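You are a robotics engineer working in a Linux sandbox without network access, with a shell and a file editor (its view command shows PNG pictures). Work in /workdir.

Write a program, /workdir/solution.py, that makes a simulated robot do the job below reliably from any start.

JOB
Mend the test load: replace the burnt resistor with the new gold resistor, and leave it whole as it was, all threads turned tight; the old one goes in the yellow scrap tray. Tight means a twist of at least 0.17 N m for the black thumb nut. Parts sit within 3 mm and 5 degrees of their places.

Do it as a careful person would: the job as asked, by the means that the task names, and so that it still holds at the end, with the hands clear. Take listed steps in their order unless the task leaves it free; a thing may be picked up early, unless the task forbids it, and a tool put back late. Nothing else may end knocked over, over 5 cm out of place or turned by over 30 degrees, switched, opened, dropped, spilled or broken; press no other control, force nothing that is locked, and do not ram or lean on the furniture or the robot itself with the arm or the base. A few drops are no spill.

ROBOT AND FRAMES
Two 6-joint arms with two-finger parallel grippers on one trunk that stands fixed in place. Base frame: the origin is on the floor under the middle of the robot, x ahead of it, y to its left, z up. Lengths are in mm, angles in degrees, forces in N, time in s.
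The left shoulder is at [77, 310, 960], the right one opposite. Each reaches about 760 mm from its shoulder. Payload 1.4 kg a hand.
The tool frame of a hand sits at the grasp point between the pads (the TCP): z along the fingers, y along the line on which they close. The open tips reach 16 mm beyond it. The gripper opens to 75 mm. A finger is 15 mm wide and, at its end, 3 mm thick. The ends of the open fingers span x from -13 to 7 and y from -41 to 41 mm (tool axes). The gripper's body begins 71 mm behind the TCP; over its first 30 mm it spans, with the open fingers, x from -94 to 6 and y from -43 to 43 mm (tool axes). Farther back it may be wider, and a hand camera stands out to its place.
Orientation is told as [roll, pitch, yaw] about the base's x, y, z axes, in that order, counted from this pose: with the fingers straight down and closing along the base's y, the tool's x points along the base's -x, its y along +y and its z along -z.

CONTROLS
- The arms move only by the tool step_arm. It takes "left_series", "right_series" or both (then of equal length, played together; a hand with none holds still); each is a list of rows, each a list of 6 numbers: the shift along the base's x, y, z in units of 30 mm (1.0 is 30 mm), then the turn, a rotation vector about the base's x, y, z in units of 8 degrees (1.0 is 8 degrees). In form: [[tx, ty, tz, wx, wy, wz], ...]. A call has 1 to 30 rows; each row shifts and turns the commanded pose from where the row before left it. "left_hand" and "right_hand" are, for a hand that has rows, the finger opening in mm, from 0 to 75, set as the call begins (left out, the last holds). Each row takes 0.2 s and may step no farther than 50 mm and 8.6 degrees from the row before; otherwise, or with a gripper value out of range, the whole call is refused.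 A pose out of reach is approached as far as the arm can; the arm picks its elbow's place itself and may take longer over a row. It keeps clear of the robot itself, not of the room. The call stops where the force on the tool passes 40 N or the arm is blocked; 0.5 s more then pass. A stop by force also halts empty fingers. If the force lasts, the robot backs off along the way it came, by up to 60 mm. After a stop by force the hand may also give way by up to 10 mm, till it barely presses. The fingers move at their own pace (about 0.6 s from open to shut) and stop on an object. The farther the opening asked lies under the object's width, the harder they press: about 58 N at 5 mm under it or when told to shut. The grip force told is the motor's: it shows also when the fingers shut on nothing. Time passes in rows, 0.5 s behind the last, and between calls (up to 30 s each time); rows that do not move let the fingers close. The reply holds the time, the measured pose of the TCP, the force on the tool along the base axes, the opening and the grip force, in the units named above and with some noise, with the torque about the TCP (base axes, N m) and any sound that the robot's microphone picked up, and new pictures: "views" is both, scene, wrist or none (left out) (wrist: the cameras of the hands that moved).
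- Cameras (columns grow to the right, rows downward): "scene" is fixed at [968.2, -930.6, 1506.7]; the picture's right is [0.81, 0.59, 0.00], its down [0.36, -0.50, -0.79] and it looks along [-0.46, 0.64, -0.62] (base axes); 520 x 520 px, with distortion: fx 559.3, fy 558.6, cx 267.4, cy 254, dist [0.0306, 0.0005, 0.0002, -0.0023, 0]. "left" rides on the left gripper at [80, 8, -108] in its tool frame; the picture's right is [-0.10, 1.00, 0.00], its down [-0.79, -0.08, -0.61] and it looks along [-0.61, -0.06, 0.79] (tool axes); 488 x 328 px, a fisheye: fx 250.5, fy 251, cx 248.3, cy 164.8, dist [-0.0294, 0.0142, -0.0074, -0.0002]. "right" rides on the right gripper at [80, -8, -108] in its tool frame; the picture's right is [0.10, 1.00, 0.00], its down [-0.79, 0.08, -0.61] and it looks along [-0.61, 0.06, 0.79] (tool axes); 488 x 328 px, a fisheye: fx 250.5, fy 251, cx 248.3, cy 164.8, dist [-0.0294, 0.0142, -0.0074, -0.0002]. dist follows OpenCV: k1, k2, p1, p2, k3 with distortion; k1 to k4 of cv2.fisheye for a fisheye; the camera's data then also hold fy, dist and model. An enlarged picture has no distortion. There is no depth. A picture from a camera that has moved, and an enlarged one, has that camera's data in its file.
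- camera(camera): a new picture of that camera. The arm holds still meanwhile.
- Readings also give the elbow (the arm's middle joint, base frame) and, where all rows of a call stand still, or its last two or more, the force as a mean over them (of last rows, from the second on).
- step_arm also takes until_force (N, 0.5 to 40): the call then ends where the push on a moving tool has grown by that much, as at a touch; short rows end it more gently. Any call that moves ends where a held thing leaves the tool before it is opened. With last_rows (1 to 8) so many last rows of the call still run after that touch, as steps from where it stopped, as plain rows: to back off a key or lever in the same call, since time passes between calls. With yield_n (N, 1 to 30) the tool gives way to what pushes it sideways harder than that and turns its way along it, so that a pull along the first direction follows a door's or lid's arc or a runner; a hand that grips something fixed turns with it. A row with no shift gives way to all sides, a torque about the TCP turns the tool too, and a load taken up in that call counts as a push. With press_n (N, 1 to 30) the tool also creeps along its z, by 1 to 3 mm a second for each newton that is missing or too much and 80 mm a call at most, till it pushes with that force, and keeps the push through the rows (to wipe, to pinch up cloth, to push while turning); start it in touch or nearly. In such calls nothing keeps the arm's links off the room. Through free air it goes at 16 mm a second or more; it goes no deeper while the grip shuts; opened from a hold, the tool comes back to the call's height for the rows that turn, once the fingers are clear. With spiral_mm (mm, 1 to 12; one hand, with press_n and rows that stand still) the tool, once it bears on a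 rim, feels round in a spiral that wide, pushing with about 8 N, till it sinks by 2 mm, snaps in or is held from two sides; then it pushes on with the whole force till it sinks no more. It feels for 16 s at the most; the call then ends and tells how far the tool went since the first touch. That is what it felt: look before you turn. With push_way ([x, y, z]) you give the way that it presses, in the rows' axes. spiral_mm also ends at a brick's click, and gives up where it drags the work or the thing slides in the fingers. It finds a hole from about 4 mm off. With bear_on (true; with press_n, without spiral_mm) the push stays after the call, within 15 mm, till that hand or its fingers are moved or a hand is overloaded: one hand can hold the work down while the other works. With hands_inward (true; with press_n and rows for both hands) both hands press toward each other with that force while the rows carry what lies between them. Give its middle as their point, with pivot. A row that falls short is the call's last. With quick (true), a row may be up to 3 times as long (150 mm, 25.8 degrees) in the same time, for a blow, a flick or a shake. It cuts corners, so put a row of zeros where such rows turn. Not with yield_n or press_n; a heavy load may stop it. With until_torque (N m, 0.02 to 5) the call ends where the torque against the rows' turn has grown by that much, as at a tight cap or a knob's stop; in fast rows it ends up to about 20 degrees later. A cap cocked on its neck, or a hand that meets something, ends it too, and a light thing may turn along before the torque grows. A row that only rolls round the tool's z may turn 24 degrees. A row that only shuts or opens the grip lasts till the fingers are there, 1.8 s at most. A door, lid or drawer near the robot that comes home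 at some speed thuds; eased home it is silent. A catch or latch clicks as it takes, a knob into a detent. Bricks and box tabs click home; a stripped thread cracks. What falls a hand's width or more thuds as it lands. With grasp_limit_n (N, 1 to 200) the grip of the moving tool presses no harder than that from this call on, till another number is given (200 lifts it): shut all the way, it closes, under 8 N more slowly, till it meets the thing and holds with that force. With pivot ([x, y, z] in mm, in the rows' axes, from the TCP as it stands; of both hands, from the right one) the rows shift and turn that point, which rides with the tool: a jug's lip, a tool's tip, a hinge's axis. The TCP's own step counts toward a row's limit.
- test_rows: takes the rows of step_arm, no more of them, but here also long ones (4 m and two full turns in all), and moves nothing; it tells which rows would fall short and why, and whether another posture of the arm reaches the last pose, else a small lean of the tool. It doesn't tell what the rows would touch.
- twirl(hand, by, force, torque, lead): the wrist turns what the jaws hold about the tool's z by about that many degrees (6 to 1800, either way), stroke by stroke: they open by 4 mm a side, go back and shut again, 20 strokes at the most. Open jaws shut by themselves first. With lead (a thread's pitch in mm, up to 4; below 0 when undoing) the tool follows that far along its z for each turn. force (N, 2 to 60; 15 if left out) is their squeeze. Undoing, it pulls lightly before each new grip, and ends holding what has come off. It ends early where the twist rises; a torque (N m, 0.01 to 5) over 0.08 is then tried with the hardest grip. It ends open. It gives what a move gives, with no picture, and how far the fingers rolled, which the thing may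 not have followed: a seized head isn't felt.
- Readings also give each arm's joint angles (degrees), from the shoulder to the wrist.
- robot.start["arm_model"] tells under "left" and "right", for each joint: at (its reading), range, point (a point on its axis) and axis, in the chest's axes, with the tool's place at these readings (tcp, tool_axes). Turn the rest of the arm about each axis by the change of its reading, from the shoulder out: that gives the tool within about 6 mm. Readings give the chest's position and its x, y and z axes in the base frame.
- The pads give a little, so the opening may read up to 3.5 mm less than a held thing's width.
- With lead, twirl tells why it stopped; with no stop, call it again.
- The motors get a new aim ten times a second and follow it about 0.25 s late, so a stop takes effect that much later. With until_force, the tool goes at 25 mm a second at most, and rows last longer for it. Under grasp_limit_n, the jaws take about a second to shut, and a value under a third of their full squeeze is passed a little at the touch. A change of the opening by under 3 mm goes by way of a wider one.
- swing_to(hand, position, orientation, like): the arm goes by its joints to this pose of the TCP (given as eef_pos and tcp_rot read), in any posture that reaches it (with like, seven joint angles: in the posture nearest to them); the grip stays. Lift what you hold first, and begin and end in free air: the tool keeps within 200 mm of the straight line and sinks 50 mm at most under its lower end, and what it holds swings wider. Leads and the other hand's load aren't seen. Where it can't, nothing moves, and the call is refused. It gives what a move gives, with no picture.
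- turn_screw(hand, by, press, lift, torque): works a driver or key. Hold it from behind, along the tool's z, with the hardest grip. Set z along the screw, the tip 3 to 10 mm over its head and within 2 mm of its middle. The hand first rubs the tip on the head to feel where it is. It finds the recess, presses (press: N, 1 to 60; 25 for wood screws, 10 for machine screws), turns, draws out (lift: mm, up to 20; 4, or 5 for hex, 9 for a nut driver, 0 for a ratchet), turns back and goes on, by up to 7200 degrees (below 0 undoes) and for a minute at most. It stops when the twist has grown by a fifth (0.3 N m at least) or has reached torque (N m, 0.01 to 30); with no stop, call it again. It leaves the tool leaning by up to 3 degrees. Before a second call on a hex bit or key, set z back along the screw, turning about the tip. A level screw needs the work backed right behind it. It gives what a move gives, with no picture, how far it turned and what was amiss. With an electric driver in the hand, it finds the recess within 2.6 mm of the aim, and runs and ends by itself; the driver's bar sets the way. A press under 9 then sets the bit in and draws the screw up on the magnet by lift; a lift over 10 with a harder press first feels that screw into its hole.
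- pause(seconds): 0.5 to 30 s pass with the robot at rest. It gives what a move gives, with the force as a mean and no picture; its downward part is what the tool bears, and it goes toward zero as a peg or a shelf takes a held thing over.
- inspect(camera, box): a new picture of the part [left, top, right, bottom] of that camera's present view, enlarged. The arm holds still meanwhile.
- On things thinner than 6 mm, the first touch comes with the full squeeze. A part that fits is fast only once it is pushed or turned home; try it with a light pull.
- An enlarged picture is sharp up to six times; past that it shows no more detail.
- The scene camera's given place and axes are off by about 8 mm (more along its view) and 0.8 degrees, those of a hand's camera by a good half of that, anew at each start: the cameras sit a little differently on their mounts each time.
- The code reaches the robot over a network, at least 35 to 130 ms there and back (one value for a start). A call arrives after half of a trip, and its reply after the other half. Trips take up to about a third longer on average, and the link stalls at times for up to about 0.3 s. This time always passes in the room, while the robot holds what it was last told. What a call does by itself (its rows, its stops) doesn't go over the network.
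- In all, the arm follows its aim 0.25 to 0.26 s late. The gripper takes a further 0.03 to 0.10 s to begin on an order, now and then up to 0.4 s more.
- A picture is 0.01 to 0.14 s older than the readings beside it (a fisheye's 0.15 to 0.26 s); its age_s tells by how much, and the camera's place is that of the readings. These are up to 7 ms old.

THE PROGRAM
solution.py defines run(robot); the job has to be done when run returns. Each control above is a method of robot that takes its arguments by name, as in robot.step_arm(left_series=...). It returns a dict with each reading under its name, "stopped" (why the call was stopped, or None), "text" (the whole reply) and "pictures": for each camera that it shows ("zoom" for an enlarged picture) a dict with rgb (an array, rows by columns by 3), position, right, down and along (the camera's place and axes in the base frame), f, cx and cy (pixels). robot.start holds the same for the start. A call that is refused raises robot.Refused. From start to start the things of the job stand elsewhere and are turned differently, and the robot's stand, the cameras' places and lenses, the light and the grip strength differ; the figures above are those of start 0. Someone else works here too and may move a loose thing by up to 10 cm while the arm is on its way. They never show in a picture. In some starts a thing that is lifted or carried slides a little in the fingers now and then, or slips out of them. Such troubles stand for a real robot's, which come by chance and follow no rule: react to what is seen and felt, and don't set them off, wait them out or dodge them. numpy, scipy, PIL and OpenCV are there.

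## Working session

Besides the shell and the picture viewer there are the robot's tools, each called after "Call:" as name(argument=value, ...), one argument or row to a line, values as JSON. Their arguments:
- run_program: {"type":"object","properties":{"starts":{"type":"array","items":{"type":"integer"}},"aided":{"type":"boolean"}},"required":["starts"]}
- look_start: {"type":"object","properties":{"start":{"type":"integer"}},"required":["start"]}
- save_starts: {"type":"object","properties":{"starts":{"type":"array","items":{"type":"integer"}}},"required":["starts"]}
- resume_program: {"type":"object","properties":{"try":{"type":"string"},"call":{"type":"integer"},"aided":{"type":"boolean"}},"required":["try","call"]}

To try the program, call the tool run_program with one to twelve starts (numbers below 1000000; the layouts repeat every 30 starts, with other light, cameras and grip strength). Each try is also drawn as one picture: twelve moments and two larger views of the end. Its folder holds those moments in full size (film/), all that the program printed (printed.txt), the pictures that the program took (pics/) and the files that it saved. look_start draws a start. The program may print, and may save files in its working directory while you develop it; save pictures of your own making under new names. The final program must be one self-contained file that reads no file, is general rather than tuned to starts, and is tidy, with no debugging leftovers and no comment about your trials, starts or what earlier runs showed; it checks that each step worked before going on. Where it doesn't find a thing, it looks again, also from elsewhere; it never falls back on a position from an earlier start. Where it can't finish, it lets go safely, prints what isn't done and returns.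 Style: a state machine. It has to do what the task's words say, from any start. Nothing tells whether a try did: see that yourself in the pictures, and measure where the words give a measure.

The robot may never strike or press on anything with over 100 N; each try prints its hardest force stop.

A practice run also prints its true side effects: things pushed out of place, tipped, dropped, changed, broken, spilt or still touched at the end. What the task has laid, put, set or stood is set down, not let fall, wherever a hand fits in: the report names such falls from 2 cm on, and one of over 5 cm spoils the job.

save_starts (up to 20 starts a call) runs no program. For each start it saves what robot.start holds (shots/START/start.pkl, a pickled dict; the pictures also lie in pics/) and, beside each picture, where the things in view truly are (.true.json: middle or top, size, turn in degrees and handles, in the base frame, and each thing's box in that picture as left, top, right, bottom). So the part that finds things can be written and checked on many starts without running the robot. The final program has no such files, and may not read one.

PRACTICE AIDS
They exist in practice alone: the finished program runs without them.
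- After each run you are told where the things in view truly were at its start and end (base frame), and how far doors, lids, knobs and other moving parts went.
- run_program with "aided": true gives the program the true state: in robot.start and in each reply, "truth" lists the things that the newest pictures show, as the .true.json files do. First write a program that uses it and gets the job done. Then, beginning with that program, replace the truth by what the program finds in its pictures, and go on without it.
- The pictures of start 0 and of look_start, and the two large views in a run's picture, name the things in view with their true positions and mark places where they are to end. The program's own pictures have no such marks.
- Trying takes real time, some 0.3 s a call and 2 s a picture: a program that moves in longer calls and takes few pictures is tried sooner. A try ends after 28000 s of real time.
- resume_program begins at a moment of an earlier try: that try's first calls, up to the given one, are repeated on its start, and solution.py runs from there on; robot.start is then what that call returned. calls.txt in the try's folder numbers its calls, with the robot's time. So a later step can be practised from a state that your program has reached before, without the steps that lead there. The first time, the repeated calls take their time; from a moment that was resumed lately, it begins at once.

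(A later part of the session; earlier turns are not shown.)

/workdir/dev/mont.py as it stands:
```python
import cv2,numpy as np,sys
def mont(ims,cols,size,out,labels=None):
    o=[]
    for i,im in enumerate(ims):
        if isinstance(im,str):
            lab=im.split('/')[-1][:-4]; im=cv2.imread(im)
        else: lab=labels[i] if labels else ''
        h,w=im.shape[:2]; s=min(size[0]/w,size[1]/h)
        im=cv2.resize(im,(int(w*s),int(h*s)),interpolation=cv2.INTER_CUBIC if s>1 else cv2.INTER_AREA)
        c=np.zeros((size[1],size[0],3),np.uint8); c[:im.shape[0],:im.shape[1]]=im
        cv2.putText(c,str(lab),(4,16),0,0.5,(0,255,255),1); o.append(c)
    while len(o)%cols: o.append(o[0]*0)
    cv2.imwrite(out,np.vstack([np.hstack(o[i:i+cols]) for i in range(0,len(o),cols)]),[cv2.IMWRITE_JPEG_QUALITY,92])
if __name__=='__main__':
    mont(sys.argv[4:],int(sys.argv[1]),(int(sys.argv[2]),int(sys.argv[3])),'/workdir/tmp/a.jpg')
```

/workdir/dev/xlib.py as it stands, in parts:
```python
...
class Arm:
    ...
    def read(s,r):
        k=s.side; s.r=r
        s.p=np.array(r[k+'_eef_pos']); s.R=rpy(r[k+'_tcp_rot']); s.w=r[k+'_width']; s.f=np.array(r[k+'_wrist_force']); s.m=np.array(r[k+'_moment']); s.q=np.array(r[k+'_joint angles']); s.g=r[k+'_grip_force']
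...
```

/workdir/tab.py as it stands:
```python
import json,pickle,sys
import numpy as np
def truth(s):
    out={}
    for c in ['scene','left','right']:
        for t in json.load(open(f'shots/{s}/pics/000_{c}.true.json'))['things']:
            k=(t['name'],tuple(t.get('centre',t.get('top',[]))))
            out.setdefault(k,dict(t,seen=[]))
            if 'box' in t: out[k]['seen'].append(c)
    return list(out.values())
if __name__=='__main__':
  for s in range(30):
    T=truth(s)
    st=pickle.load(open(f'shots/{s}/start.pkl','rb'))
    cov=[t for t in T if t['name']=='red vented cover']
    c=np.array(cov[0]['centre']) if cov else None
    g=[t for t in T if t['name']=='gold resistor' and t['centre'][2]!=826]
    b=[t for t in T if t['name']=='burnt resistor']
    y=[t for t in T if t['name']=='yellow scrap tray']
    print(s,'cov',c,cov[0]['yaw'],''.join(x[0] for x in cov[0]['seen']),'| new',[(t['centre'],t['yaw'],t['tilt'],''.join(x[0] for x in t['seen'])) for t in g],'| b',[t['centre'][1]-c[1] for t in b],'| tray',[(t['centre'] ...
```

View /workdir/tmp/a.jpg

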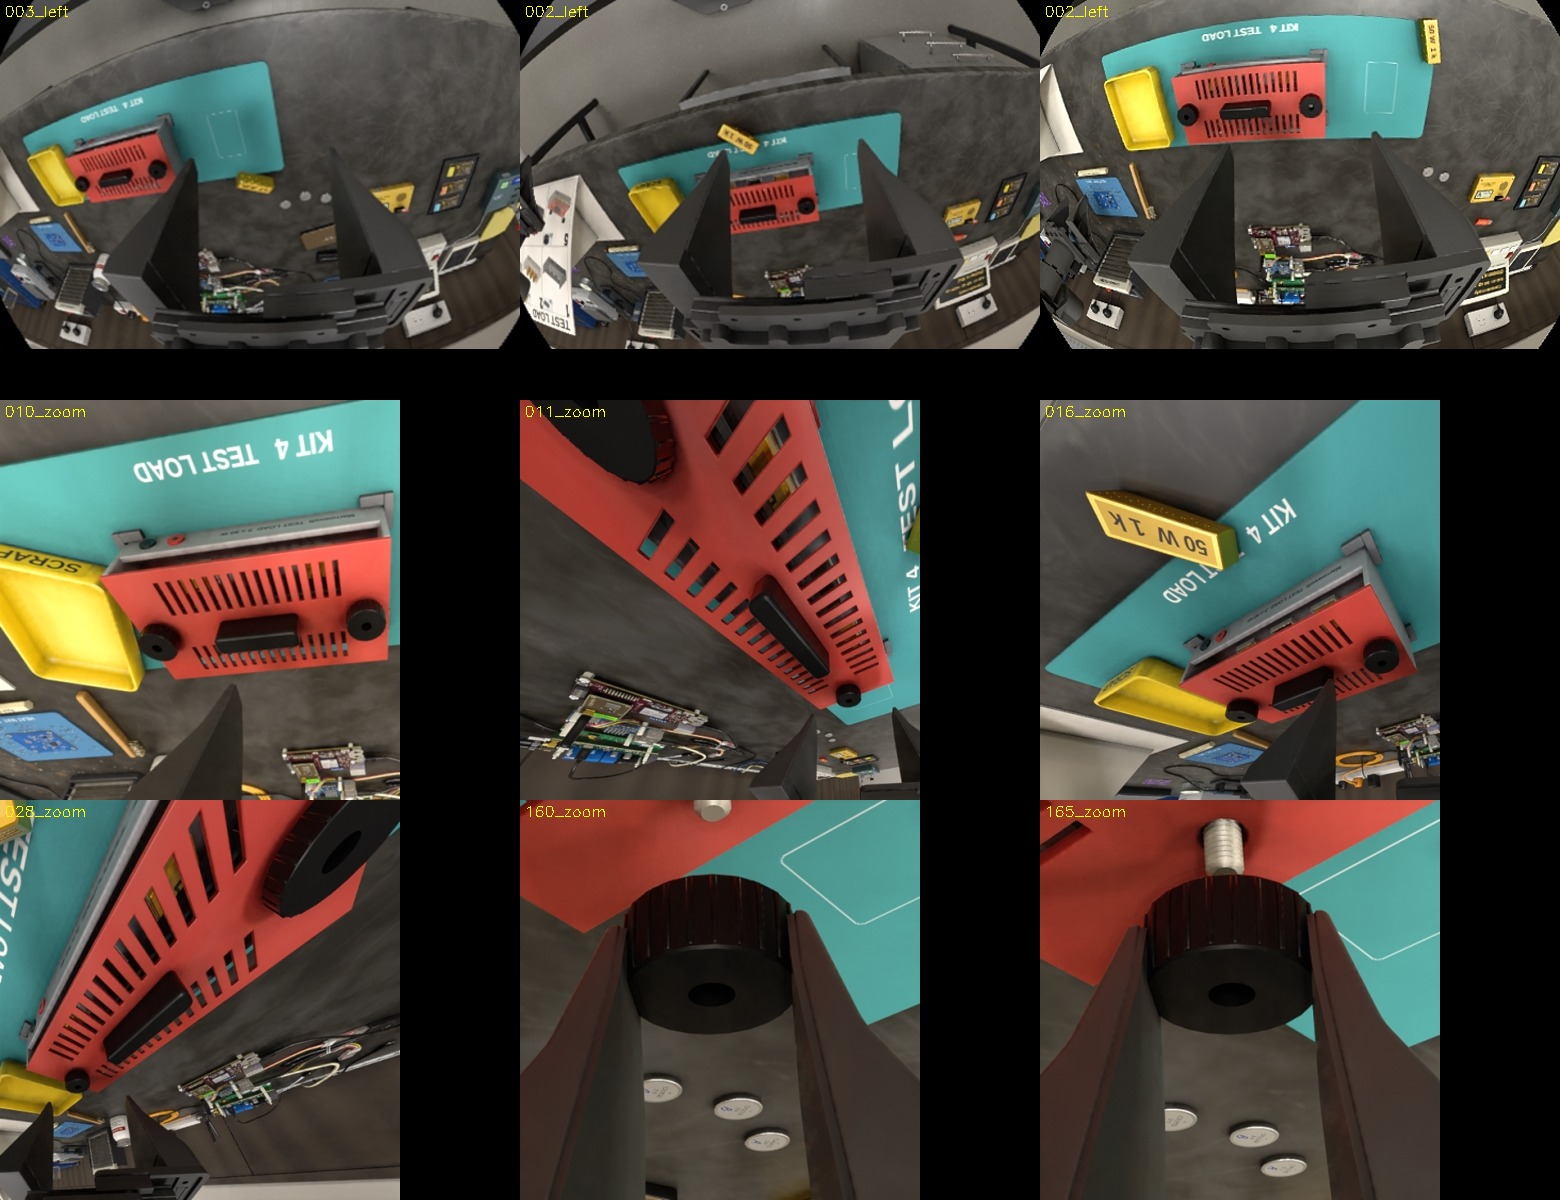

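```bash
cd /workdir; python3 -c "
import pickle
s=pickle.load(open('shots/0/start.pkl','rb'))
print(s.keys()); print(s['arm_model']['left']); print({k:v for k,v in s['pictures']['left'].items() if k!='rgb'})
L=pickle.load(open('runs/009_start1/log.pkl','rb'))
for l in L[-6:]: print(l[0],l[2].get('left_width'),l[2].keys() if l[0]=='inspect' else '')
print(L[-2][2]['text'])
from tab import truth
for t in truth(0): print({k:v for k,v in t.items() if k not in('box','seen')})
"
```

```text
dict_keys(['stopped', 'text', 'clock', 'left_eef_pos', 'left_tcp_rot', 'left_wrist_force', 'left_moment', 'left_width', 'left_grip_force', 'left_joint angles', 'left_elbow', 'right_eef_pos', 'right_tcp_rot', 'right_wrist_force', 'right_moment', 'right_width', 'right_grip_force', 'right_joint angles', 'right_elbow', 'chest position', 'chest axes', 'pictures', 'arm_model'])
{'at': [-29.38, 5.46, 0.0, 88.13, 86.01, 90.52, -29.03], 'range': [[-148.0, 173.0], [-88.0, 118.0], [0.0, 0.0], [2.0, 175.0], [-88.0, 88.0], [2.0, 178.0], [-118.0, 118.0]], 'point': [[60.0, 300.0, -40.9], [77.4, 309.8, 0.0], [77.4, 309.8, 0.0], [99.3, 322.1, 262.8], [315.7, 443.9, 307.3], [350.5, 463.6, 233.6], [316.2, 444.6, 198.0]], 'axis': [[0.0, 0.0, -1.0], [-0.4906, 0.8714, 0.0], [0.0, 0.0, 0.0], [-0.4906, 0.8714, 0.0], [-0.4906, 0.8714, 0.0], [0.8713, 0.4906, 0.0068], [-0.0015, -0.0112, 0.9999]], 'slides': [False, False, False, False, False, False, False], 'tcp': [272.4, 445.8, 67.0], 'tool_axes': [[-1.0, -0.0062, -0.0016], [-0.0062, 0.9999, 0.0112], [0.0015, 0.0112, -0.9999]]}
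{'position': array([ 192.1,  451.7, 1135.3]), 'right': array([0.0912, 0.9957, 0.0127]), 'down': array([ 0.7859, -0.0798,  0.613 ]), 'along': array([ 0.6115, -0.0458, -0.7899]), 'f': 250.5, 'cx': 248.3, 'cy': 164.8, 'fy': 251.0, 'dist': array([-0.0294,  0.0142, -0.0074, -0.0002]), 'model': 'fisheye', 'age_s': 0.189}
step_arm 60.2 
inspect None dict_keys(['stopped', 'text', '3.30 times; it has an f, cx and cy of its own', 'truth', 'pictures'])
step_arm 24.1 
inspect None dict_keys(['stopped', 'text', '6.61 times; it has an f, cx and cy of its own', 'truth', 'pictures'])
step_arm 0.0 
inspect None dict_keys(['stopped', 'text', '6.61 times; it has an f, cx and cy of its own', 'truth', 'pictures'])
clock: 39.0
left_eef_pos: [371.0, 115.2, 866.2]
left_tcp_rot: [0.2, 0.2, -20.7]
left_wrist_force: [-0.2, -0.5, 0.4]
left_mean force: [0.09, -0.1, 0.08]
left_moment: [0.01, 0.03, -0.01]
left_width: 0.0
left_grip_force: 38.1
left_joint angles: [29.7, 33.3, 0.0, 87.6, 59.3, 90.2, 9.0]
left_elbow: [203.4, 217.1, 1180.0]
right_eef_pos: [230.4, -300.7, 1027.5]
right_tcp_rot: [-0.1, 0.0, -0.2]
right_wrist_force: [1.0, -0.2, 0.6]
right_mean force: [0.27, -0.09, -0.1]
right_moment: [-0.03, -0.03, -0.02]
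right_width: 75.0
right_grip_force: 0.0
right_joint angles: [-0.2, -11.6, 0.0, 104.2, 87.4, 90.1, 0.0]
right_elbow: [27.6, -298.3, 1218.1]
left joints allow a turn about the tool's z of: [130.0, -110.0]
chest position: [0.0, 0.0, 959.9]
chest axes: [[1.0, 0.0, 0.0], [0.0, 1.0, 0.0], [0.0, 0.0, 1.0]]
{'name': 'black heat sink', 'centre': [460.0, 0.0, 844.0], 'size': [160.0, 36.0, 16.0], 'yaw': -90.0, 'tilt': 0, 'foot_top_z': [836.0, 852.0]}
{'name': 'red vented cover', 'centre': [460.0, 0.0, 864.0], 'size': [176.0, 92.0, 24.0], 'yaw': -90.0, 'tilt': 0, 'foot_top_z': [852.0, 876.0]}
{'name': 'gold resistor', 'centre': [460.0, 42.0, 826.0], 'size': [18.0, 56.0, 20.0], 'yaw': -90.0, 'tilt': 0, 'foot_top_z': [816.0, 836.0]}
{'name': 'gold resistor', 'centre': [545.0, 171.0, 816.0], 'size': [18.0, 56.0, 20.0], 'yaw': -128.0, 'tilt': 14, 'foot_top_z': [800.0, 832.0]}
{'name': 'gold resistor', 'centre': [460.0, -42.0, 826.0], 'size': [18.0, 56.0, 20.0], 'yaw': -90.0, 'tilt': 0, 'foot_top_z': [816.0, 836.0]}
{'name': 'black thumb nut', 'centre': [460.0, 72.0, 863.0], 'size': [25.0, 25.0, 15.0], 'yaw': -90.0, 'tilt': 0, 'foot_top_z': [855.0, 870.0]}
{'name': 'black thumb nut', 'centre': [460.0, -72.0, 863.0], 'size': [25.0, 25.0, 15.0], 'yaw': -90.0, 'tilt': 0, 'foot_top_z': [855.0, 870.0]}
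{'name': 'burnt resistor', 'centre': [460.0, 0.0, 826.0], 'size': [18.0, 56.0, 20.0], 'yaw': -90.0, 'tilt': 0, 'foot_top_z': [816.0, 836.0]}
{'name': 'scrap tray', 'top': [460.0, -175.0, 812.0], 'size': [84.0, 114.0], 'yaw': -90.0}
{'name': 'yellow scrap tray', 'centre': [460.0, -175.0, 821.0], 'size': [90.0, 120.0, 26.0], 'yaw': -90.0, 'tilt': 0, 'foot_top_z': [808.0, 834.0]}
{'name': 'test load case', 'centre': [460.0, 0.0, 835.0], 'size': [176.0, 92.0, 55.0], 'yaw': -90.0, 'tilt': 0, 'foot_top_z': [808.0, 863.0]}
{'name': 'teal kit board', 'centre': [450.0, 0.0, 806.0], 'size': [470.0, 170.0, 13.0], 'yaw': -90.0, 'tilt': 0, 'foot_top_z': [800.0, 813.0]}
{'name': 'tester contact arm', 'centre': [650.0, 444.0, 834.0], 'handles': [[646.0, 444.0, 840.0]], 'moves': 'turns', 'axis': [0.0, -1.0, 0.0], 'pivot': [662.0, 444.0, 822.0], 'now': -40.0, 'shut_open': [-40.0, 0.0]}
{'name': 'coin cell tester', 'centre': [640.0, 420.0, 811.0], 'size': [96.0, 62.0, 23.0], 'yaw': -90.0, 'tilt': 0, 'foot_top_z': [800.0, 823.0]}
{'name': 'coin cell marked A', 'centre': [615.0, 300.0, 802.0], 'size': [20.0, 20.0, 3.0], 'yaw': 30.0, 'tilt': 0, 'foot_top_z': [800.0, 803.0]}
{'name': 'coin cell marked B', 'centre': [603.0, 264.0, 802.0], 'size': [20.0, 20.0, 3.0], 'yaw': 30.0, 'tilt': 0, 'foot_top_z': [800.0, 803.0]}
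```

```bash
mkdir -p /workdir/src && cd /workdir && cat > src/a_geom.py <<'EOF'
"""Mends the test load with the left arm, guided by the camera on its hand.

Lengths are in mm and angles in degrees; poses are 4 x 4 matrices. The work frame has its
origin on the table under the middle of the case, x away from the robot and z up.
"""
from collections import namedtuple

import cv2
import numpy as np
from scipy.optimize import least_squares
from scipy.spatial import ConvexHull


class Trouble(Exception):
    """The job cannot go on."""


# ------------------------------------------------------------------ poses

UP = np.array([0.0, 0.0, 1.0])
FINGERS_DOWN = np.diag([-1.0, 1.0, -1.0])


def rot(vector):
    return cv2.Rodrigues(np.radians(np.asarray(vector, float)))[0]


def rotvec(matrix):
    return np.degrees(cv2.Rodrigues(np.ascontiguousarray(matrix[:3, :3]))[0].ravel())


def pose(position=(0, 0, 0), rotation=np.eye(3)):
    result = np.eye(4)
    result[:3, :3], result[:3, 3] = rotation, position
    return result


def flat(x, y, z, yaw=0.0):
    return pose([x, y, z], rot([0, 0, yaw]))


def inverse(p):
    return pose(-p[:3, 3] @ p[:3, :3], p[:3, :3].T)


def apply(p, points):
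    return np.asarray(points, float) @ p[:3, :3].T + p[:3, 3]


def about(point, vector):
    """The turn by a rotation vector about a point."""
    turn = rot(vector)
    return pose(point - turn @ point, turn)


def raised(p, height):
    return pose(height * UP) @ p


def difference(a, b):
    """The shift and the rotation vector that lead from pose a to pose b."""
    return np.r_[b[:3, 3] - a[:3, 3], rotvec(b[:3, :3] @ a[:3, :3].T)]


def moved(p, step):
    return pose(p[:3, 3] + step[:3], rot(step[3:]) @ p[:3, :3])


def heading(p):
    return np.degrees(np.arctan2(p[1, 0], p[0, 0]))


def tilt(p):
    return np.degrees(np.arccos(np.clip(p[2, 2], -1, 1)))


def wrap(angle, period=360.0):
    return (angle + period / 2) % period - period / 2


def length(vector):
    return float(np.linalg.norm(vector))


EOF
cat > src/b_shapes.py <<'EOF'
# ------------------------------------------------------------------ shapes

# A tint weighs red, green and blue so that a thing stands out from what surrounds it.
RED, GOLD, TEAL = (1, -.5, -.5), (.5, .5, -1), (-1, .5, .5)
LIGHT, DARK = (1 / 3,) * 3, (-1 / 3,) * 3


def edge(a, b, outward, tint, step=3.0, trim=0.0):
    """Samples of an edge, as rows of point, direction, outward direction and tint."""
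    a, b = np.asarray(a, float), np.asarray(b, float)
    size = length(b - a)
    way = (b - a) / size
    count = max(1, round((size - 2 * trim) / step))
    along = trim + (np.arange(count) + .5) / count * (size - 2 * trim)
    return np.c_[a + along[:, None] * way, np.tile(np.r_[way, outward, tint], (count, 1))]


def rectangle(x, y, size_x, size_y):
    return np.array([[1, 1], [-1, 1], [-1, -1], [1, -1]]) * [size_x / 2, size_y / 2] + [x, y]


def circle(x, y, radius, sides=24):
    angles = np.arange(sides) * 2 * np.pi / sides
    return np.c_[x + radius * np.cos(angles), y + radius * np.sin(angles)]


def mark(outline, z, tint, step=3.0, trim=0.0):
    """The edge of a flat patch that has more of the tint than what lies around it."""
    return np.vstack([edge([*a, z], [*b, z], [b[1] - a[1], a[0] - b[0], 0] / np.hypot(*(b - a)), tint, step, trim)
                      for a, b in zip(outline, np.roll(outline, -1, 0))])


class Solid:
    """A convex body."""

    def __init__(self, corners):
        self.corners = np.asarray(corners, float)
        self.planes = np.unique(ConvexHull(self.corners).equations.round(6), axis=0)

    def hides(self, eye, points, grow):
        """Tells for each point whether this body lies between it and the eye."""
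        outside = self.planes[:, :3] @ eye + self.planes[:, 3] - grow
        rate = (points - eye) @ self.planes[:, :3].T
        crossing = -outside / np.where(np.abs(rate) < 1e-9, 1e-9, rate)
        enters = np.where(rate <= -1e-9, crossing, 0).max(1)
        leaves = np.where(rate > -1e-9, crossing, 1).min(1)
        return np.maximum(enters, 0) < np.minimum(leaves, 1)

    def gap(self, points):
        return (points @ self.planes[:, :3].T + self.planes[:, 3]).max(1).min()

    def contour(self, eye):
        return []


class Prism(Solid):
    """An upright prism; with a tint, its contour is looked for in the pictures."""

    def __init__(self, outline, low, high, tint=None, step=2.0, trim=0.0):
        count = len(outline)
        super().__init__(np.c_[np.vstack([outline, outline]), np.repeat([low, high], count)])
        self.edges = []
        if tint is None:
            return
        sides = np.roll(outline, -1, 0) - outline
        normals = np.c_[sides[:, 1], -sides[:, 0], np.zeros(count)] / np.hypot(*sides.T)[:, None]
        for i in range(count):
            a, b = outline[i], outline[(i + 1) % count]
            for start, end, other in (([*a, high], [*b, high], UP), ([*a, low], [*b, low], -UP),
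                                      ([*a, low], [*a, high], normals[i - 1])):
                samples = edge(start, end, normals[i] + other, tint, step, trim)
                self.edges.append((np.array(start), normals[i], other, samples))

    def contour(self, eye):
        return [samples for point, one, other, samples in self.edges
                if ((eye - point) @ one > 0) != ((eye - point) @ other > 0)]


class Shape:
    """A thing made of convex bodies, with marks on it."""

    def __init__(self, solids, marks=()):
        self.solids, self.marks = solids, list(marks)
        self.corners = np.vstack([solid.corners for solid in solids])

    def hides(self, eye, points, grow):
        return np.any([solid.hides(eye, points, grow) for solid in self.solids], 0)

    def gap(self, points):
        return min(solid.gap(points) for solid in self.solids)

    def edges(self, eye):
        rows = np.vstack(self.marks + [samples for solid in self.solids for samples in solid.contour(eye)])
        return rows[~self.hides(eye, rows[:, :3], -0.15)]


def hand_shape(width):
    """The fingers at this opening and the gripper's body, in the tool frame."""
    solids = [Prism(rectangle(-44, 0, 100, 120), -200, -71)]
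    sections = ((16, -6, 2.5), (-15, -28, 6.5), (-71, -70, 24))
    for side in (-1, 1):
        for pair in (sections[:2], sections[1:]):
            solids.append(Solid([[x, side * (width / 2 + y), z]
                                 for z, back, thick in pair for x in (6, back) for y in (0, thick)]))
    return Shape(solids)


EOF
cat > src/c_parts.py <<'EOF'
# The parts. Each has its origin in the middle of its underside.
BOARD_TOP, POCKET_FLOOR, SINK_SEAT, COVER_SEAT, NUT_SEAT, STUD_TOP = 8.0, 16.0, 36.0, 52.0, 55.0, 63.0
STUD_Y, POCKET_PITCH = 72.0, 42.0
NUT_RADIUS, NUT_HEIGHT, THREAD_PITCH = 12.2, 15.0, 1.0

COVER = Shape([Prism(rectangle(0, 0, 92, 176), 0, 3, RED, 2.5, 1), Prism(rectangle(0, 0, 13, 54), 3, 24)],
              [mark(rectangle(x, y, 24, 3.2), 3, (-1, 0, 0), 8, 1)
               for x in (-26, 26) for y in range(-56, 57, 8)])
NUT = Shape([Prism(circle(0, 0, NUT_RADIUS, 48), 0, NUT_HEIGHT, DARK)], [mark(circle(0, 0, 3.2), NUT_HEIGHT, DARK)])
BOARD = Shape([Prism(rectangle(-10, 0, 170, 470), 0, BOARD_TOP, TEAL, 5, 8)])
CASE = Shape([Prism(rectangle(0, 0, 92, 176), BOARD_TOP, COVER_SEAT)])
SINK = Shape([Prism(rectangle(0, 0, 36, 160), 0, 16, DARK)])
RESISTOR = Shape([Prism(rectangle(0, 0, 56, 18), 0, 20, GOLD, 1.5, 1)])
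TRAY = Shape([Prism(rectangle(0, 0, 120, 90), 0, 26, GOLD, 3, 8)])


EOF
cat > src/d_view.py <<'EOF'
# ------------------------------------------------------------------ pictures

Fit = namedtuple("Fit", "pose support count information")


def camera_pose(picture):
    left, _, right = np.linalg.svd(np.array([picture["right"], picture["down"], picture["along"]], float).T)
    return pose(picture["position"], left @ right)


class View:
    """A picture of the hand camera, with the poses of camera and tool in the work frame."""

    def __init__(self, picture, joints, width):
        self.image = np.asarray(picture["rgb"], np.float32)
        self.focal = np.array([picture["f"], picture.get("fy", picture["f"])], float)
        self.centre = np.array([picture["cx"], picture["cy"]], float)
        self.fisheye = np.asarray(picture["dist"], float) if picture.get("model") == "fisheye" else None
        self.reading, self.joints, self.hand = camera_pose(picture), joints, hand_shape(width)
        self.camera = self.tool = None

    @property
    def eye(self):
        return self.camera[:3, 3]

    def bent(self, angle):
        return np.polyval(np.r_[self.fisheye[::-1], 1], angle * angle)

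    def project(self, points):
        local = (np.atleast_2d(points) - self.eye) @ self.camera[:3, :3]
        if self.fisheye is None:
            return local[:, :2] / np.maximum(local[:, 2:], 1e-3) * self.focal + self.centre
        radius = np.hypot(local[:, 0], local[:, 1]) + 1e-9
        angle = np.minimum(np.arctan2(radius, local[:, 2]), 1.45)
        return local[:, :2] * (angle * self.bent(angle) / radius)[:, None] * self.focal + self.centre

    def on_plane(self, pixels, z):
        """Where the rays through these pixels meet the level z."""
        plane = (np.atleast_2d(pixels) - self.centre) / self.focal
        if self.fisheye is not None:
            angle = radius = np.hypot(*plane.T) + 1e-9
            for _ in range(6):
                angle = radius / self.bent(angle)
            plane = plane * (np.tan(np.minimum(angle, 1.5)) / radius)[:, None]
        rays = np.c_[plane, np.ones(len(plane))] @ self.camera[:3, :3].T
        return self.eye + rays * ((z - self.eye[2]) / np.minimum(rays[:, 2], -1e-3))[:, None]

    def sees(self, points, others=(), grow=1.0):
        """Tells for each point whether it is in the picture and hidden by neither the hand nor the others."""
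        pixels = self.project(points)
        seen = (pixels > 3).all(1) & (pixels < np.array(self.image.shape[1::-1]) - 4).all(1)
        if self.fisheye is not None:
            seen &= np.hypot(*((pixels - self.centre) / self.focal).T) < 1.0
        for shape, place in [(self.hand, self.tool), *others]:
            back = inverse(place)
            seen &= ~shape.hides(apply(back, self.eye), apply(back, points), grow)
        return seen

    def colours(self, pixels):
        grid = np.asarray(pixels, np.float32).reshape(len(pixels), -1, 2)
        found = cv2.remap(self.image, grid, None, cv2.INTER_CUBIC, borderMode=cv2.BORDER_REPLICATE)
        return found.reshape(*np.shape(pixels)[:-1], 3)

    def scale(self, point):
        """Pixels to the mm at this point."""
        return self.focal[0] / length(point - self.eye)

    def expected(self, rows, place):
        """Where the edge samples fall in the picture, and their outward normals there."""
        points = apply(place, rows[:, :3])
        pixels = self.project(points)
        way = self.project(points + .2 * rows[:, 3:6] @ place[:3, :3].T) - pixels
        out = self.project(points + .2 * rows[:, 6:9] @ place[:3, :3].T) - pixels
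        normals = np.c_[-way[:, 1], way[:, 0]] / (np.hypot(*way.T)[:, None] + 1e-12)
        return pixels, normals * np.where((normals * out).sum(1) < 0, -1, 1)[:, None]

    def edges_near(self, pixels, normals, tints, reach):
        """Finds along each normal the place where the tint drops most."""
        span = max(2, round(reach / 5), round(self.focal[0] / 500))
        offsets = np.arange(-2 * round(reach) - span - 1, 2 * round(reach) + span + 2) / 2
        lines = pixels[:, None] + offsets[:, None] * normals[:, None]
        aside = np.c_[-normals[:, 1], normals[:, 0]][:, None] * span / 2
        profile = (sum(self.colours(lines + k * aside) for k in (-1, 0, 1)) * tints[:, None]).sum(2) / 3
        drops, offsets = profile[:, :-2 * span] - profile[:, 2 * span:], offsets[span:-span]
        peaks = (drops[:, 1:-1] >= drops[:, :-2]) & (drops[:, 1:-1] >= drops[:, 2:])
        best = 1 + np.argmax(drops[:, 1:-1] * peaks * np.exp(-.5 * (offsets[1:-1] / reach) ** 2), 1)
        before, at, after = (drops[np.arange(len(best)), best + k] for k in (-1, 0, 1))
        fine = np.clip(.25 * (before - after) / np.minimum(before - 2 * at + after, -1e-6), -.5, .5)
        return pixels + (offsets[best] + fine)[:, None] * normals, (at > 3) & (at >= before) & (at >= after)

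    def best_shift(self, rows, place, radius):
        """Shifts a pose across the line of sight to where its edges match the picture best."""
        pixels, normals = self.expected(rows, place)
        scale = self.scale(place[:3, 3])
        stride = max(1.0, radius * scale / 16)
        smooth = cv2.GaussianBlur(self.image, (0, 0), stride)
        steps = np.arange(-radius * scale, radius * scale + .1, stride)
        shifts = np.stack(np.meshgrid(steps, steps), -1).reshape(-1, 2)
        spots = pixels[:, None] + shifts
        inner, outer = (cv2.remap(smooth, (spots + k * stride * normals[:, None]).astype(np.float32), None,
                                  cv2.INTER_LINEAR, borderMode=cv2.BORDER_REPLICATE) for k in (-1, 1))
        drops = ((inner - outer) * rows[:, None, 9:]).sum(2)
        score = np.tanh(drops / max(np.percentile(drops, 95), 4)).mean(0)
        shift = shifts[np.argmax(score * (1 - .15 * (shifts ** 2).sum(1) / (radius * scale) ** 2))]
        middle = apply(place, rows[:, :3].mean(0))
        rate = (self.project(middle + np.eye(3)) - self.project(middle)).T
        return pose(np.linalg.pinv(rate) @ shift) @ place

    def fit(self, shape, guess, spread, others=(), search=0.0, reach=3.0):
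        """Fits a shape's edges to the picture. spread: how far guess may be off, in its three shifts and turns."""
        prior, place = np.diag(1 / np.square(spread)), guess
        scale = self.scale(guess[:3, 3])
        finest = max(1.5, .35 * scale)
        reaches = np.geomspace(max(reach * scale, finest), finest, 5 if reach < 5 else 8)
        for stage, window in enumerate([0] * (search > 0) + [*reaches, finest]):
            rows = shape.edges(apply(inverse(place), self.eye))
            rows = rows[self.sees(apply(place, rows[:, :3]), others)]
            visible = len(rows)
            if visible < 8:
                return Fit(guess, 0.0, 0, np.zeros((6, 6)))
            if window == 0:
                place = self.best_shift(rows, place, search)
                continue
            pixels, normals = self.expected(rows, place)
            found, good = self.edges_near(pixels, normals, rows[:, 9:], window)
            rows, found, normals = rows[good], found[good], normals[good]
            if len(rows) < 6:
                return Fit(guess, 0.0, 0, np.zeros((6, 6)))
            for _ in range(4):
                points = apply(place, rows[:, :3])
                errors = ((self.project(points) - found) * normals).sum(1)
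                rates = np.stack([((self.project(points + .01 * axis) - found) * normals).sum(1) - errors
                                  for axis in np.eye(3)], 1) / .01
                slopes = np.c_[rates, np.radians(np.cross(points - place[:3, 3], rates))]
                weights = 1 / (1 + (3 * errors / window) ** 2) ** 2 / (window / 3) ** 2
                information = slopes.T @ (slopes * weights[:, None])
                pull = slopes.T @ (weights * errors) + prior @ difference(guess, place)
                place = moved(place, -np.linalg.solve(information + prior, pull))
        count = int((np.abs(errors) < finest / 2).sum())
        return Fit(place, count / visible, count, information)


EOF
cat > src/e_chain.py <<'EOF'
# ------------------------------------------------------------------ the arm's geometry

GRIP_POINT = np.array([-2.0, 0.0, 11.0])    # the middle of the pads' ends, in the tool frame
MOVING_JOINTS = [0, 1, 3, 4, 5, 6]


def read_pose(reply, side):
    roll, pitch, yaw = reply[side + "_tcp_rot"]
    return pose(reply[side + "_eef_pos"], rot([0, 0, yaw]) @ rot([0, pitch, 0]) @ rot([roll, 0, 0]) @ FINGERS_DOWN)


def read_joints(reply):
    return np.array(reply["left_joint angles"], float)[MOVING_JOINTS]


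class Chain:
    """The left arm's joints as the motors read them, in the base frame."""

    def __init__(self, start):
        model = {key: np.array(value, float) for key, value in start["arm_model"]["left"].items()}
        chest = pose(start["chest position"], np.array(start["chest axes"], float).T)
        self.zero, self.limits = model["at"][MOVING_JOINTS], model["range"][MOVING_JOINTS]
        self.points = apply(chest, model["point"][MOVING_JOINTS])
        self.axes = model["axis"][MOVING_JOINTS] @ chest[:3, :3].T
        self.axes /= np.linalg.norm(self.axes, axis=1)[:, None]
        self.tool = read_pose(start, "left")

    def links(self, joints):
        result = [np.eye(4)]
        for point, axis, angle in zip(self.points, self.axes, joints - self.zero):
            result.append(result[-1] @ about(point, axis * angle))
        return result

    def solve(self, target):
        """The joint angles that reach a pose, and how many degrees they keep from their limits (below 0: none do)."""
        joints = self.zero.copy()
        joints[0] += self.bearing(self.tool) - self.bearing(target)
        joints[5] += wrap(heading(self.tool) - heading(target) + self.bearing(target) - self.bearing(self.tool))
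        for _ in range(25):
            links = np.array(self.links(joints))
            tool = links[-1] @ self.tool
            error = difference(tool, target)
            if length(error) < .05:
                joints[5] = wrap(joints[5])
                return joints, min((joints - self.limits[:, 0]).min(), (self.limits[:, 1] - joints).min(),
                                   self.limits[2, 1] - 22 - joints[2], joints[2] - self.limits[2, 0] - 22)
            axes = np.einsum("nij,nj->ni", links[:-1, :3, :3], self.axes)
            points = np.einsum("nij,nj->ni", links[:-1, :3, :3], self.points) + links[:-1, :3, 3]
            slopes = np.c_[np.radians(np.cross(axes, tool[:3, 3] - points)), axes].T
            step = np.linalg.solve(slopes.T @ slopes + 1e-4 * np.eye(6), slopes.T @ error)
            joints += step / max(1, np.abs(step).max() / 20)
        return joints, -90.0

    def bearing(self, p):
        x, y = p[:2, 3] - self.points[0, :2]
        return np.degrees(np.arctan2(y, x))


class Calibration:
    """Tells where hand and camera truly are, from the readings. It learns from pictures of known things.

    Its 18 numbers are the offsets of the six joints, of the arm's base and of the camera's mount.
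    """

    def __init__(self, start):
        self.chain = Chain(start)
        self.nominal_mount = inverse(self.chain.tool) @ camera_pose(start["pictures"]["left"])
        self.origin = np.eye(4)
        self.mean = np.zeros(18)
        self.spread = np.repeat([3.0, 25.0, 2.5, 4.0, 0.5], [6, 3, 3, 3, 3])
        self.numbers = np.zeros(18)
        self.sightings = []

    def mount(self, numbers=None):
        numbers = self.numbers if numbers is None else numbers
        return about(GRIP_POINT, numbers[15:]) @ pose(numbers[12:15]) @ self.nominal_mount

    def bend(self, joints, numbers=None):
        """What turns a pose as read at these joint angles into the true one in the work frame."""
        numbers = self.numbers if numbers is None else numbers
        base = self.origin @ pose(numbers[6:9]) @ about(self.chain.points[0], numbers[9:12])
        return base @ self.chain.links(joints + numbers[:6])[-1] @ inverse(self.chain.links(joints)[-1])

    def place(self, view):
        view.tool = self.bend(view.joints) @ view.reading @ inverse(self.nominal_mount)
        view.camera = view.tool @ self.mount()
        return view

    def reading_for(self, target):
        """The reading at which the tool truly has this pose, and the joints' margin there."""
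        reading = inverse(self.bend(self.chain.solve(inverse(self.origin) @ target)[0] * 0 + self.chain.zero)) @ target
        for _ in range(3):
            joints, margin = self.chain.solve(reading)
            reading = inverse(self.bend(joints)) @ target
        return reading, margin

    def learn(self, view, fit, place):
        """Takes in that the thing of this fit truly has the given pose."""
        noise = np.diag(np.repeat([0.7, 0.2], 3) ** 2) + 4 * np.linalg.inv(fit.information + 1e-4 * np.eye(6))
        self.sightings.append((view.joints, view.reading @ inverse(self.nominal_mount),
                               inverse(view.camera) @ fit.pose, place, np.linalg.inv(np.linalg.cholesky(noise))))
        self.update()
        self.place(view)

    def update(self):
        def errors(numbers):
            mount = self.mount(numbers)
            return np.concatenate([(numbers - self.mean) / self.spread] + [
                weight @ difference(place, self.bend(joints, numbers) @ tool @ mount @ seen)
                for joints, tool, seen, place, weight in self.sightings])

        def slopes(numbers):
            here = errors(numbers)
            return np.stack([errors(numbers + step) - here for step in .05 * np.eye(18)], 1) / .05

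        self.numbers = least_squares(errors, self.numbers, slopes, loss="soft_l1", f_scale=2, max_nfev=6).x


EOF
cat > dev/lib.py <<'EOF'
import glob,json,pickle,os,sys,time
sys.path.insert(0,'/workdir/dev')
from mont import mont
for f in sorted(glob.glob('/workdir/src/[a-y]_*.py')): exec(compile(open(f).read(),f,'exec'))
np.set_printoptions(precision=2,suppress=True,linewidth=200)
def loadpic(f):
    f=f[:-4] if f.endswith('.png') else f
    d=json.load(open(f+'.json')); d['rgb']=cv2.imread(f+'.png')[:,:,::-1].copy(); return d
def overlay(v,items,k=1,others=(),gain=1.):
    im=cv2.resize(np.clip(255*(v.image[:,:,::-1]/255)**(1/gain),0,255).astype(np.uint8),None,fx=k,fy=k,interpolation=cv2.INTER_CUBIC)
    for j,(shape,place) in enumerate(items):
        rows=shape.edges(apply(inverse(place),v.eye)); P=apply(place,rows[:,:3]); ok=v.sees(P,others)
        for u,o in zip(v.project(P),ok):
            if o: cv2.circle(im,tuple(np.round(((u+.5)*k-.5)*16).astype(int)),12,[(0,255,0),(255,0,255),(255,255,0),(0,128,255)][j%4],-1,cv2.LINE_AA,4)
    return im
EOF
python3 - <<'EOF'
import sys; sys.path.insert(0,'/workdir/dev')
from lib import *
st=pickle.load(open('/workdir/shots/1/start.pkl','rb')); ch=Chain(st)
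L=pickle.load(open('/workdir/runs/009_start1/log.pkl','rb'))
t=time.time()
for l in L:
    if l[0]=='step_arm':
        q,m=ch.solve(read_pose(l[2],'left')); print(q,read_joints(l[2])-q,round(m))
print(time.time()-t)
for x in range(450,640,20):
    q,m=ch.solve(pose([60+x,300,870],rot([0,-30,0])@FINGERS_DOWN)); print(x,q,m)
EOF
```

```text
[-0.11  5.02 88.52 86.37 90.26 -0.3 ] [ 0.01 -0.02 -0.02  0.03  0.04 -0.  ] 2
[23.3  13.45 78.43 87.67 89.94 23.11] [-0.    0.05 -0.03  0.03  0.06 -0.01] 0
[23.31 13.51 78.33 87.71 89.94 23.12] [-0.01 -0.01  0.07 -0.01  0.06 -0.02] 0
[ 3.   19.01 75.49 85.61 89.95  3.61] [ 0.   -0.01  0.01 -0.01  0.05 -0.01] 2
[41.11 38.24 58.03 76.08 96.13 39.79] [-0.01  0.06 -0.03  0.02  0.07  0.01] 12
[ 42.28  42.61  63.39  75.84 114.94  94.85] [ 0.02 -0.01  0.01 -0.04 -0.04 -0.05] 12
[ 41.5   31.26  83.58  48.19 108.76  45.49] [ 0.    0.04 -0.08  0.11  0.04  0.01] 40
[38.32 27.12 90.09 38.   90.03 -0.07] [-0.02  0.08 -0.09 -0.   -0.03 -0.03] 50
[ 35.44  31.06  82.92  48.46  71.08 -45.15] [ 0.06  0.04 -0.02  0.04  0.12  0.05] 40
[ 34.61  42.13  64.53  75.03  65.35 -94.13] [ 0.09  0.07 -0.03 -0.03  0.05  0.03] 13
[38.45 27.16 90.52 37.53 89.43 -0.49] [ 0.05  0.04 -0.02 -0.03  0.07 -0.01] 50
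[ 48.94  39.11  68.57  51.19 112.09  44.79] [-0.04 -0.01  0.03 -0.09  0.01 -0.09] 37
[51.04 43.68 64.6  39.06 94.22  5.68] [ 0.06  0.02 -0.   -0.06  0.08  0.02] 41
[ 39.22  36.03  71.28  52.83  66.9  -46.93] [ 0.08  0.07  0.02 -0.13  0.1   0.13] 35
[ 27.69  22.4   93.49  59.79  80.74 -61.79] [ 0.11  0.    0.11 -0.19  0.06  0.09] 28
[29.75 33.14 87.83 59.07 90.16  9.06] [ 0.05  0.06 -0.13  0.03  0.04  0.04] 29
[29.66 33.28 87.61 59.34 90.13  9.07] [ 0.04  0.02 -0.01 -0.04  0.07 -0.07] 29
[29.69 33.29 87.6  59.35 90.13  9.1 ] [ 0.01  0.01 -0.   -0.05  0.07 -0.1 ] 29
[29.7  33.29 87.6  59.35 90.13  9.01] [ 0.    0.01  0.   -0.05  0.07 -0.01] 29
0.02298569679260254
450 [ -0.01  25.86 100.63  23.52  89.96  -0.  ] 52.36540463569317
470 [-0.01 29.92 94.44 25.66 89.96 -0.  ] 58.561791939268616
490 [-0.01 34.11 87.77 28.13 89.96 -0.  ] 59.873676829471435
510 [-0.01 38.53 80.5  30.98 89.96 -0.  ] 56.49715941958732
530 [-0.01 43.28 72.4  34.33 89.96 -0.  ] 48.397782690137845
550 [-0.01 48.57 63.07 38.37 89.96 -0.  ] 39.07083952940394
570 [-0.01 54.84 51.62 43.54 89.96 -0.  ] 27.624442071614816
590 [-0.01 63.67 34.85 51.49 89.96 -0.  ] 10.84741323558589
610 [-0.01 78.63  5.46 65.87 89.96 -0.  ] -90.0
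630 [-0.01 80.99  1.79 67.1  89.96 -0.  ] -90.0
```

```bash
cd /workdir && python3 - <<'EOF'
import re
s=open('src/e_chain.py').read()
s=s.replace('''def read_joints(reply):
    return np.array(reply["left_joint angles"], float)[MOVING_JOINTS]
''','''def hand_at(point, yaw, lean, roll=0.0):
    """The tool pose with the pads' ends at a point; lean tips the wrist back, toward the camera's side."""
    turn = rot([0, 0, yaw]) @ rot([0, -lean, 0]) @ rot([roll, 0, 0]) @ FINGERS_DOWN
    return pose(point - turn @ GRIP_POINT, turn)


def hand_angles(tool):
    """Yaw, lean and roll of a tool pose."""
    turn = tool[:3, :3] @ FINGERS_DOWN
    return np.degrees([np.arctan2(turn[1, 0], turn[0, 0]), np.arcsin(turn[2, 0]), np.arctan2(turn[2, 1], turn[2, 2])])
''')
s=s.replace('''"""The left arm's joints as the motors read them, in the base frame."""

    def __init__(self, start):
        model = {key: np.array(value, float) for key, value in start["arm_model"]["left"].items()}''','''"""An arm's joints as the motors read them, in the base frame."""

    def __init__(self, start, side):
        model = {key: np.array(value, float) for key, value in start["arm_model"][side].items()}''')
s=s.replace('read_pose(start, "left")','read_pose(start, side)').replace('''    def __init__(self, start):
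        self.chain = Chain(start)''','''    def __init__(self, start, side):
        self.chain = Chain(start, side)''').replace('start["pictures"]["left"]','start["pictures"][side]')
s=s.replace('''        reading = inverse(self.bend(self.chain.solve(inverse(self.origin) @ target)[0] * 0 + self.chain.zero)) @ target
''','''        reading = inverse(self.bend(self.chain.zero)) @ target
''')
open('src/e_chain.py','w').write(s)
s=open('src/b_shapes.py').read()
s=s.replace('''    def edges(self, eye):
        rows = np.vstack(self.marks + [samples for solid in self.solids for samples in solid.contour(eye)])
''','''    def edges(self, eye, with_marks=True):
        contours = [samples for solid in self.solids for samples in solid.contour(eye)]
        rows = np.vstack(contours + self.marks * with_marks)
''')
open('src/b_shapes.py','w').write(s)
s=open('src/d_view.py').read()
s=s.replace('rows = shape.edges(apply(inverse(place), self.eye))','rows = shape.edges(apply(inverse(place), self.eye), bool(window <= max(2.5 * scale, finest + .01)))')
open('src/d_view.py','w').write(s)
EOF
cat > src/f_arm.py <<'EOF'
# ------------------------------------------------------------------ moving and looking

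class Arm:
    """One arm with its gripper and camera. Poses are in the work frame."""

    def __init__(self, robot, side):
        self.robot, self.side = robot, side
        self.calibration = Calibration(robot.start, side)
        self.note(robot.start)
        self.aim = self.reading

    def note(self, reply):
        side = self.side
        self.reading, self.stopped = read_pose(reply, side), reply["stopped"]
        self.joints = np.array(reply[side + "_joint angles"], float)[MOVING_JOINTS]
        self.width, self.squeeze = reply[side + "_width"], reply[side + "_grip_force"]
        self.force, self.moment = np.array(reply[side + "_wrist_force"]), np.array(reply[side + "_moment"])

    @property
    def tool(self):
        return self.calibration.bend(self.joints) @ self.reading

    @property
    def point(self):
        return apply(self.tool, GRIP_POINT)

    def bearing(self, point):
        """The direction from the arm's base to a point."""
        x, y = (point - apply(self.calibration.origin, self.calibration.chain.points[0]))[:2]
        return np.degrees(np.arctan2(y, x))

    def margin(self, target):
        return self.calibration.reading_for(target)[1]

    def play(self, path, opening=None, wait=0, onward=False, **options):
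        """Runs through poses, one a row, after some rows at rest. Tells whether it got through.

        The rows begin where the hand is read, or, with onward, at the last aim, so that no error adds up.
        """
        aims = [self.aim if onward else self.reading] + [self.calibration.reading_for(p)[0] for p in path]
        rows = [[0.0] * 6] * wait + [(difference(a, b) / np.repeat([30, 8], 3)).tolist() for a, b in zip(aims, aims[1:])]
        if opening is not None:
            options[self.side + "_hand"] = float(opening)
        for first in range(0, len(rows), 30):
            self.note(self.robot.step_arm(**{self.side + "_series": rows[first:first + 30]}, **options))
            if self.stopped:
                self.aim = self.reading
                return False
        self.aim = aims[-1]
        return True

    def path(self, start, end, step, turn):
        """Poses from start to end, in steps of so many mm and degrees; the wrist turns the way that it can."""
        ends = []
        for tool in (start, end):
            point, angles = apply(tool, GRIP_POINT), hand_angles(tool)
            angles[0] = self.bearing(point) + wrap(angles[0] - self.bearing(point))
            ends.append(np.r_[point, angles])
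        change = ends[1] - ends[0]
        count = int(max(length(change[:3]) / step, np.abs(change[3:]).sum() / turn)) + 1
        return [hand_at(p[:3], *p[3:]) for p in np.linspace(*ends, count + 1)[1:]]

    def go(self, *targets, step=35.0, turn=7.5, onward=False, **options):
        start = self.calibration.bend(self.joints) @ self.aim if onward else self.tool
        stops = [start, *targets]
        return self.play([p for a, b in zip(stops, stops[1:]) for p in self.path(a, b, step, turn)],
                         onward=onward, **options)

    def settle(self, target, tolerance=0.6):
        """Moves the last millimetres, till the hand is read at the target."""
        for _ in range(3):
            error = difference(self.tool, target)
            if length(error[:3]) < tolerance and length(error[3:]) < tolerance:
                return
            self.go(target, step=5)

    def grip(self, force):
        self.play([], 0, wait=6, onward=True, grasp_limit_n=force)

    def open(self, width):
        self.play([], width, wait=3, onward=True)

    def view(self, picture):
        return self.calibration.place(View(picture, self.joints, self.width))

    def look(self):
        """The camera's whole picture."""
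        return self.view(self.robot.camera(camera=self.side)["pictures"][self.side])

    def look_closely(self, points, border=8):
        """An enlarged picture of what lies around these points."""
        blind = self.view(self.robot.start["pictures"][self.side])
        blind.camera = self.tool @ self.calibration.mount()
        pixels, size = blind.project(points), np.array(blind.image.shape[1::-1])
        half = np.minimum(np.maximum(np.ptp(pixels, axis=0) / 2 + border, 36), size / 2)
        middle = np.clip((pixels.min(0) + pixels.max(0)) / 2, half, size - half)
        box = [int(value) for value in np.r_[middle - half, middle + half]]
        return self.view(self.robot.inspect(camera=self.side, box=box)["pictures"]["zoom"])


EOF
cat > /tmp/t1.py <<'EOF'
import sys; sys.path.insert(0,'/workdir/dev')
from lib import *
from tab import truth
def colour_mask(image,name):
    r,g,b=cv2.GaussianBlur(image,(0,0),.8).transpose(2,0,1)
    return (r>1.7*g)&(r>1.7*b)&(r>50)
def find_cover(view):
    mask=colour_mask(view.image,'red').astype(np.uint8)
    n,lab,stats,_=cv2.connectedComponentsWithStats(cv2.morphologyEx(mask,cv2.MORPH_CLOSE,np.ones((3,3))))
    if n<2: return None
    k=1+np.argmax(stats[1:,4]); px=np.argwhere(lab==k)[:,::-1]
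    pts=view.on_plane(px,view.eye[2]-300)
    c,size,ang=cv2.minAreaRect(pts[:,:2].astype(np.float32))
    s=176/max(size); yaw=wrap(ang+(90 if size[0]>size[1] else 0),180)
    p=view.eye+(np.r_[c,view.eye[2]-300]-view.eye)*s
    g=flat(*p,yaw)
    f=view.fit(COVER,g,[20,20,30,6,6,6],reach=12)
    return g,f
ims=[]
for s in range(30):
    st=pickle.load(open(f'/workdir/shots/{s}/start.pkl','rb')); cal=Calibration(st,'left')
    v=cal.place(View(st['pictures']['left'],cal.chain.zero,75)); t=time.time(); r=find_cover(v)
    C=[t['centre'] for t in truth(s) if t['name']=='red vented cover'][0]
    if r: print(s,r[0][:3,3]-C,r[1].pose[:3,3]-C,rotvec(r[1].pose),round(r[1].support,2),r[1].count,round(time.time()-t,2)); ims.append(overlay(v,[(COVER,r[1].pose)],2)[:500,:700])
mont(ims[:12],4,(420,300),'/workdir/tmp/a.jpg')
EOF
PYTHONPATH=/workdir python3 /tmp/t1.py
```

```text
Traceback (most recent call last):
  File "/tmp/t1.py", line 2, in <module>
    from lib import *
  File "/workdir/dev/lib.py", line 3, in <module>
    from mont import mont
  File "/workdir/dev/mont.py", line 1, in <module>
    import cv2,numpy as np,sys
ModuleNotFoundError: No module named 'cv2'
```

```bash
cd /workdir; echo $PYTHONPATH; sed -i "s#sys.path.insert(0,'/workdir/dev')#sys.path[:0]=['/workdir/dev','/workdir']#" dev/lib.py; python3 /tmp/t1.py
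```

```text
0 [-10.07   5.17  -4.16] [  0.17  -9.74 -14.71] [-0.32  2.62  0.7 ] 0.64 263 0.03
1 [13.18 17.3  19.99] [28.11 -5.54 -1.04] [-1.04 -1.06  3.62] 0.83 354 0.03
2 [ -6.1  -10.45 -36.17] [-10.26  -0.73 -29.84] [ 2.09  0.29 -0.35] 0.66 285 0.03
3 [-13.26   9.28 -15.84] [ -7.75   7.3  -25.05] [1.09 4.61 0.35] 0.95 367 0.03
4 [ -3.52   6.23 -10.12] [  4.85   6.24 -19.16] [ 1.32  0.72 -1.23] 0.88 366 0.03
5 [  5.77  11.27 -10.99] [ 23.5   12.78 -30.3 ] [-2.94 -3.42  5.41] 0.67 262 0.03
6 [-2.35  2.81 -7.71] [ -1.09   2.3  -10.84] [ 0.33  1.48 -0.62] 0.98 313 0.03
7 [-31.11  -7.08  -3.98] [-28.49 -12.27  -9.8 ] [-0.11  1.06 -4.38] 0.95 410 0.03
8 [ 2.74 -4.65  1.27] [ 10.72  -7.12 -10.8 ] [-2.15 -1.79  1.22] 0.95 308 0.02
9 [-10.87  37.59  52.45] [27.12 -3.04 13.36] [-2.7  -4.03  3.59] 0.81 325 0.03
10 [-8.93 -5.55 -7.72] [-9.41 -4.72 -7.82] [ 0.12 -0.18 -3.35] 0.93 373 0.03
11 [-5.75 12.84 13.98] [ 7.49 -6.18 -6.49] [-1.68 -0.5   0.71] 0.94 407 0.03
12 [ -1.35 -13.48  -2.  ] [  1.45 -13.79  -7.46] [-3.12 -0.67  0.05] 0.94 327 0.03
13 [  73.26   19.34 -149.9 ] [ 24.01  20.41 -83.92] [ 4.45 -8.05  1.97] 0.66 216 0.03
14 [ 7.14 -0.3  -9.8 ] [  6.54  -0.89 -11.46] [ 1.48 -1.28 -2.34] 0.97 379 0.03
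15 [ 134.28  -14.8  -205.46] [ 135.32  -17.54 -215.78] [ 3.78  4.46 -1.62] 0.27 92 0.02
16 [ -5.58  11.76 -10.19] [ -1.68  12.9  -14.66] [-1.08  1.04  3.29] 0.95 398 0.03
17 [ 159.87  -58.22 -173.84] [ 167.59  -62.02 -183.45] [ 2.93  4.22 91.34] 0.31 113 0.02
18 [ 92.44 -38.36 -74.33] [ 55.23 -34.88 -42.86] [ -2.93 -14.04  -3.07] 0.65 184 0.02
19 [ 149.01  -12.39 -156.03] [ 151.78  -13.92 -161.91] [-1.87  6.06 -0.78] 0.28 101 0.02
20 [ 108.54   -1.89 -119.73] [ 134.89   -2.16 -132.4 ] [ 0.27 -6.91 -2.59] 0.39 165 0.03
21 [ -9.67   8.14 -22.78] [-10.67   8.75 -23.61] [ 2.12  2.64 -3.24] 0.98 440 0.03
22 [  5.41 -23.64 -12.5 ] [  4.95 -24.8  -14.26] [ 0.57 -2.01 -9.29] 0.99 340 0.03
23 [-12.06  21.7  -24.15] [ -9.29  21.05 -28.68] [2.27 6.16 0.25] 0.97 327 0.03
24 [-20.94   4.09 -37.08] [-21.57   6.71 -36.72] [ 2.95  1.92 -1.31] 0.88 377 0.03
25 [ 31.22  23.06 -56.13] [ 27.09  18.52 -54.02] [ 4.57 -4.63 -2.07] 0.67 246 0.03
26 [  1.72   4.84 -11.82] [  2.36   5.13 -13.81] [-0.49  0.67  2.77] 0.97 340 0.03
27 [ 48.95  -2.41 -57.04] [ 30.02  -3.57 -37.01] [-2.56 -7.07  1.86] 0.64 223 0.03
28 [ 177.5   -24.47 -204.32] [ 174.    -23.63 -208.72] [2.57 0.39 2.25] 0.29 106 0.03
29 [ -1.29   3.06 -21.1 ] [ -3.13   4.09 -19.39] [ 1.6   1.91 -0.03] 0.98 431 0.03
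```

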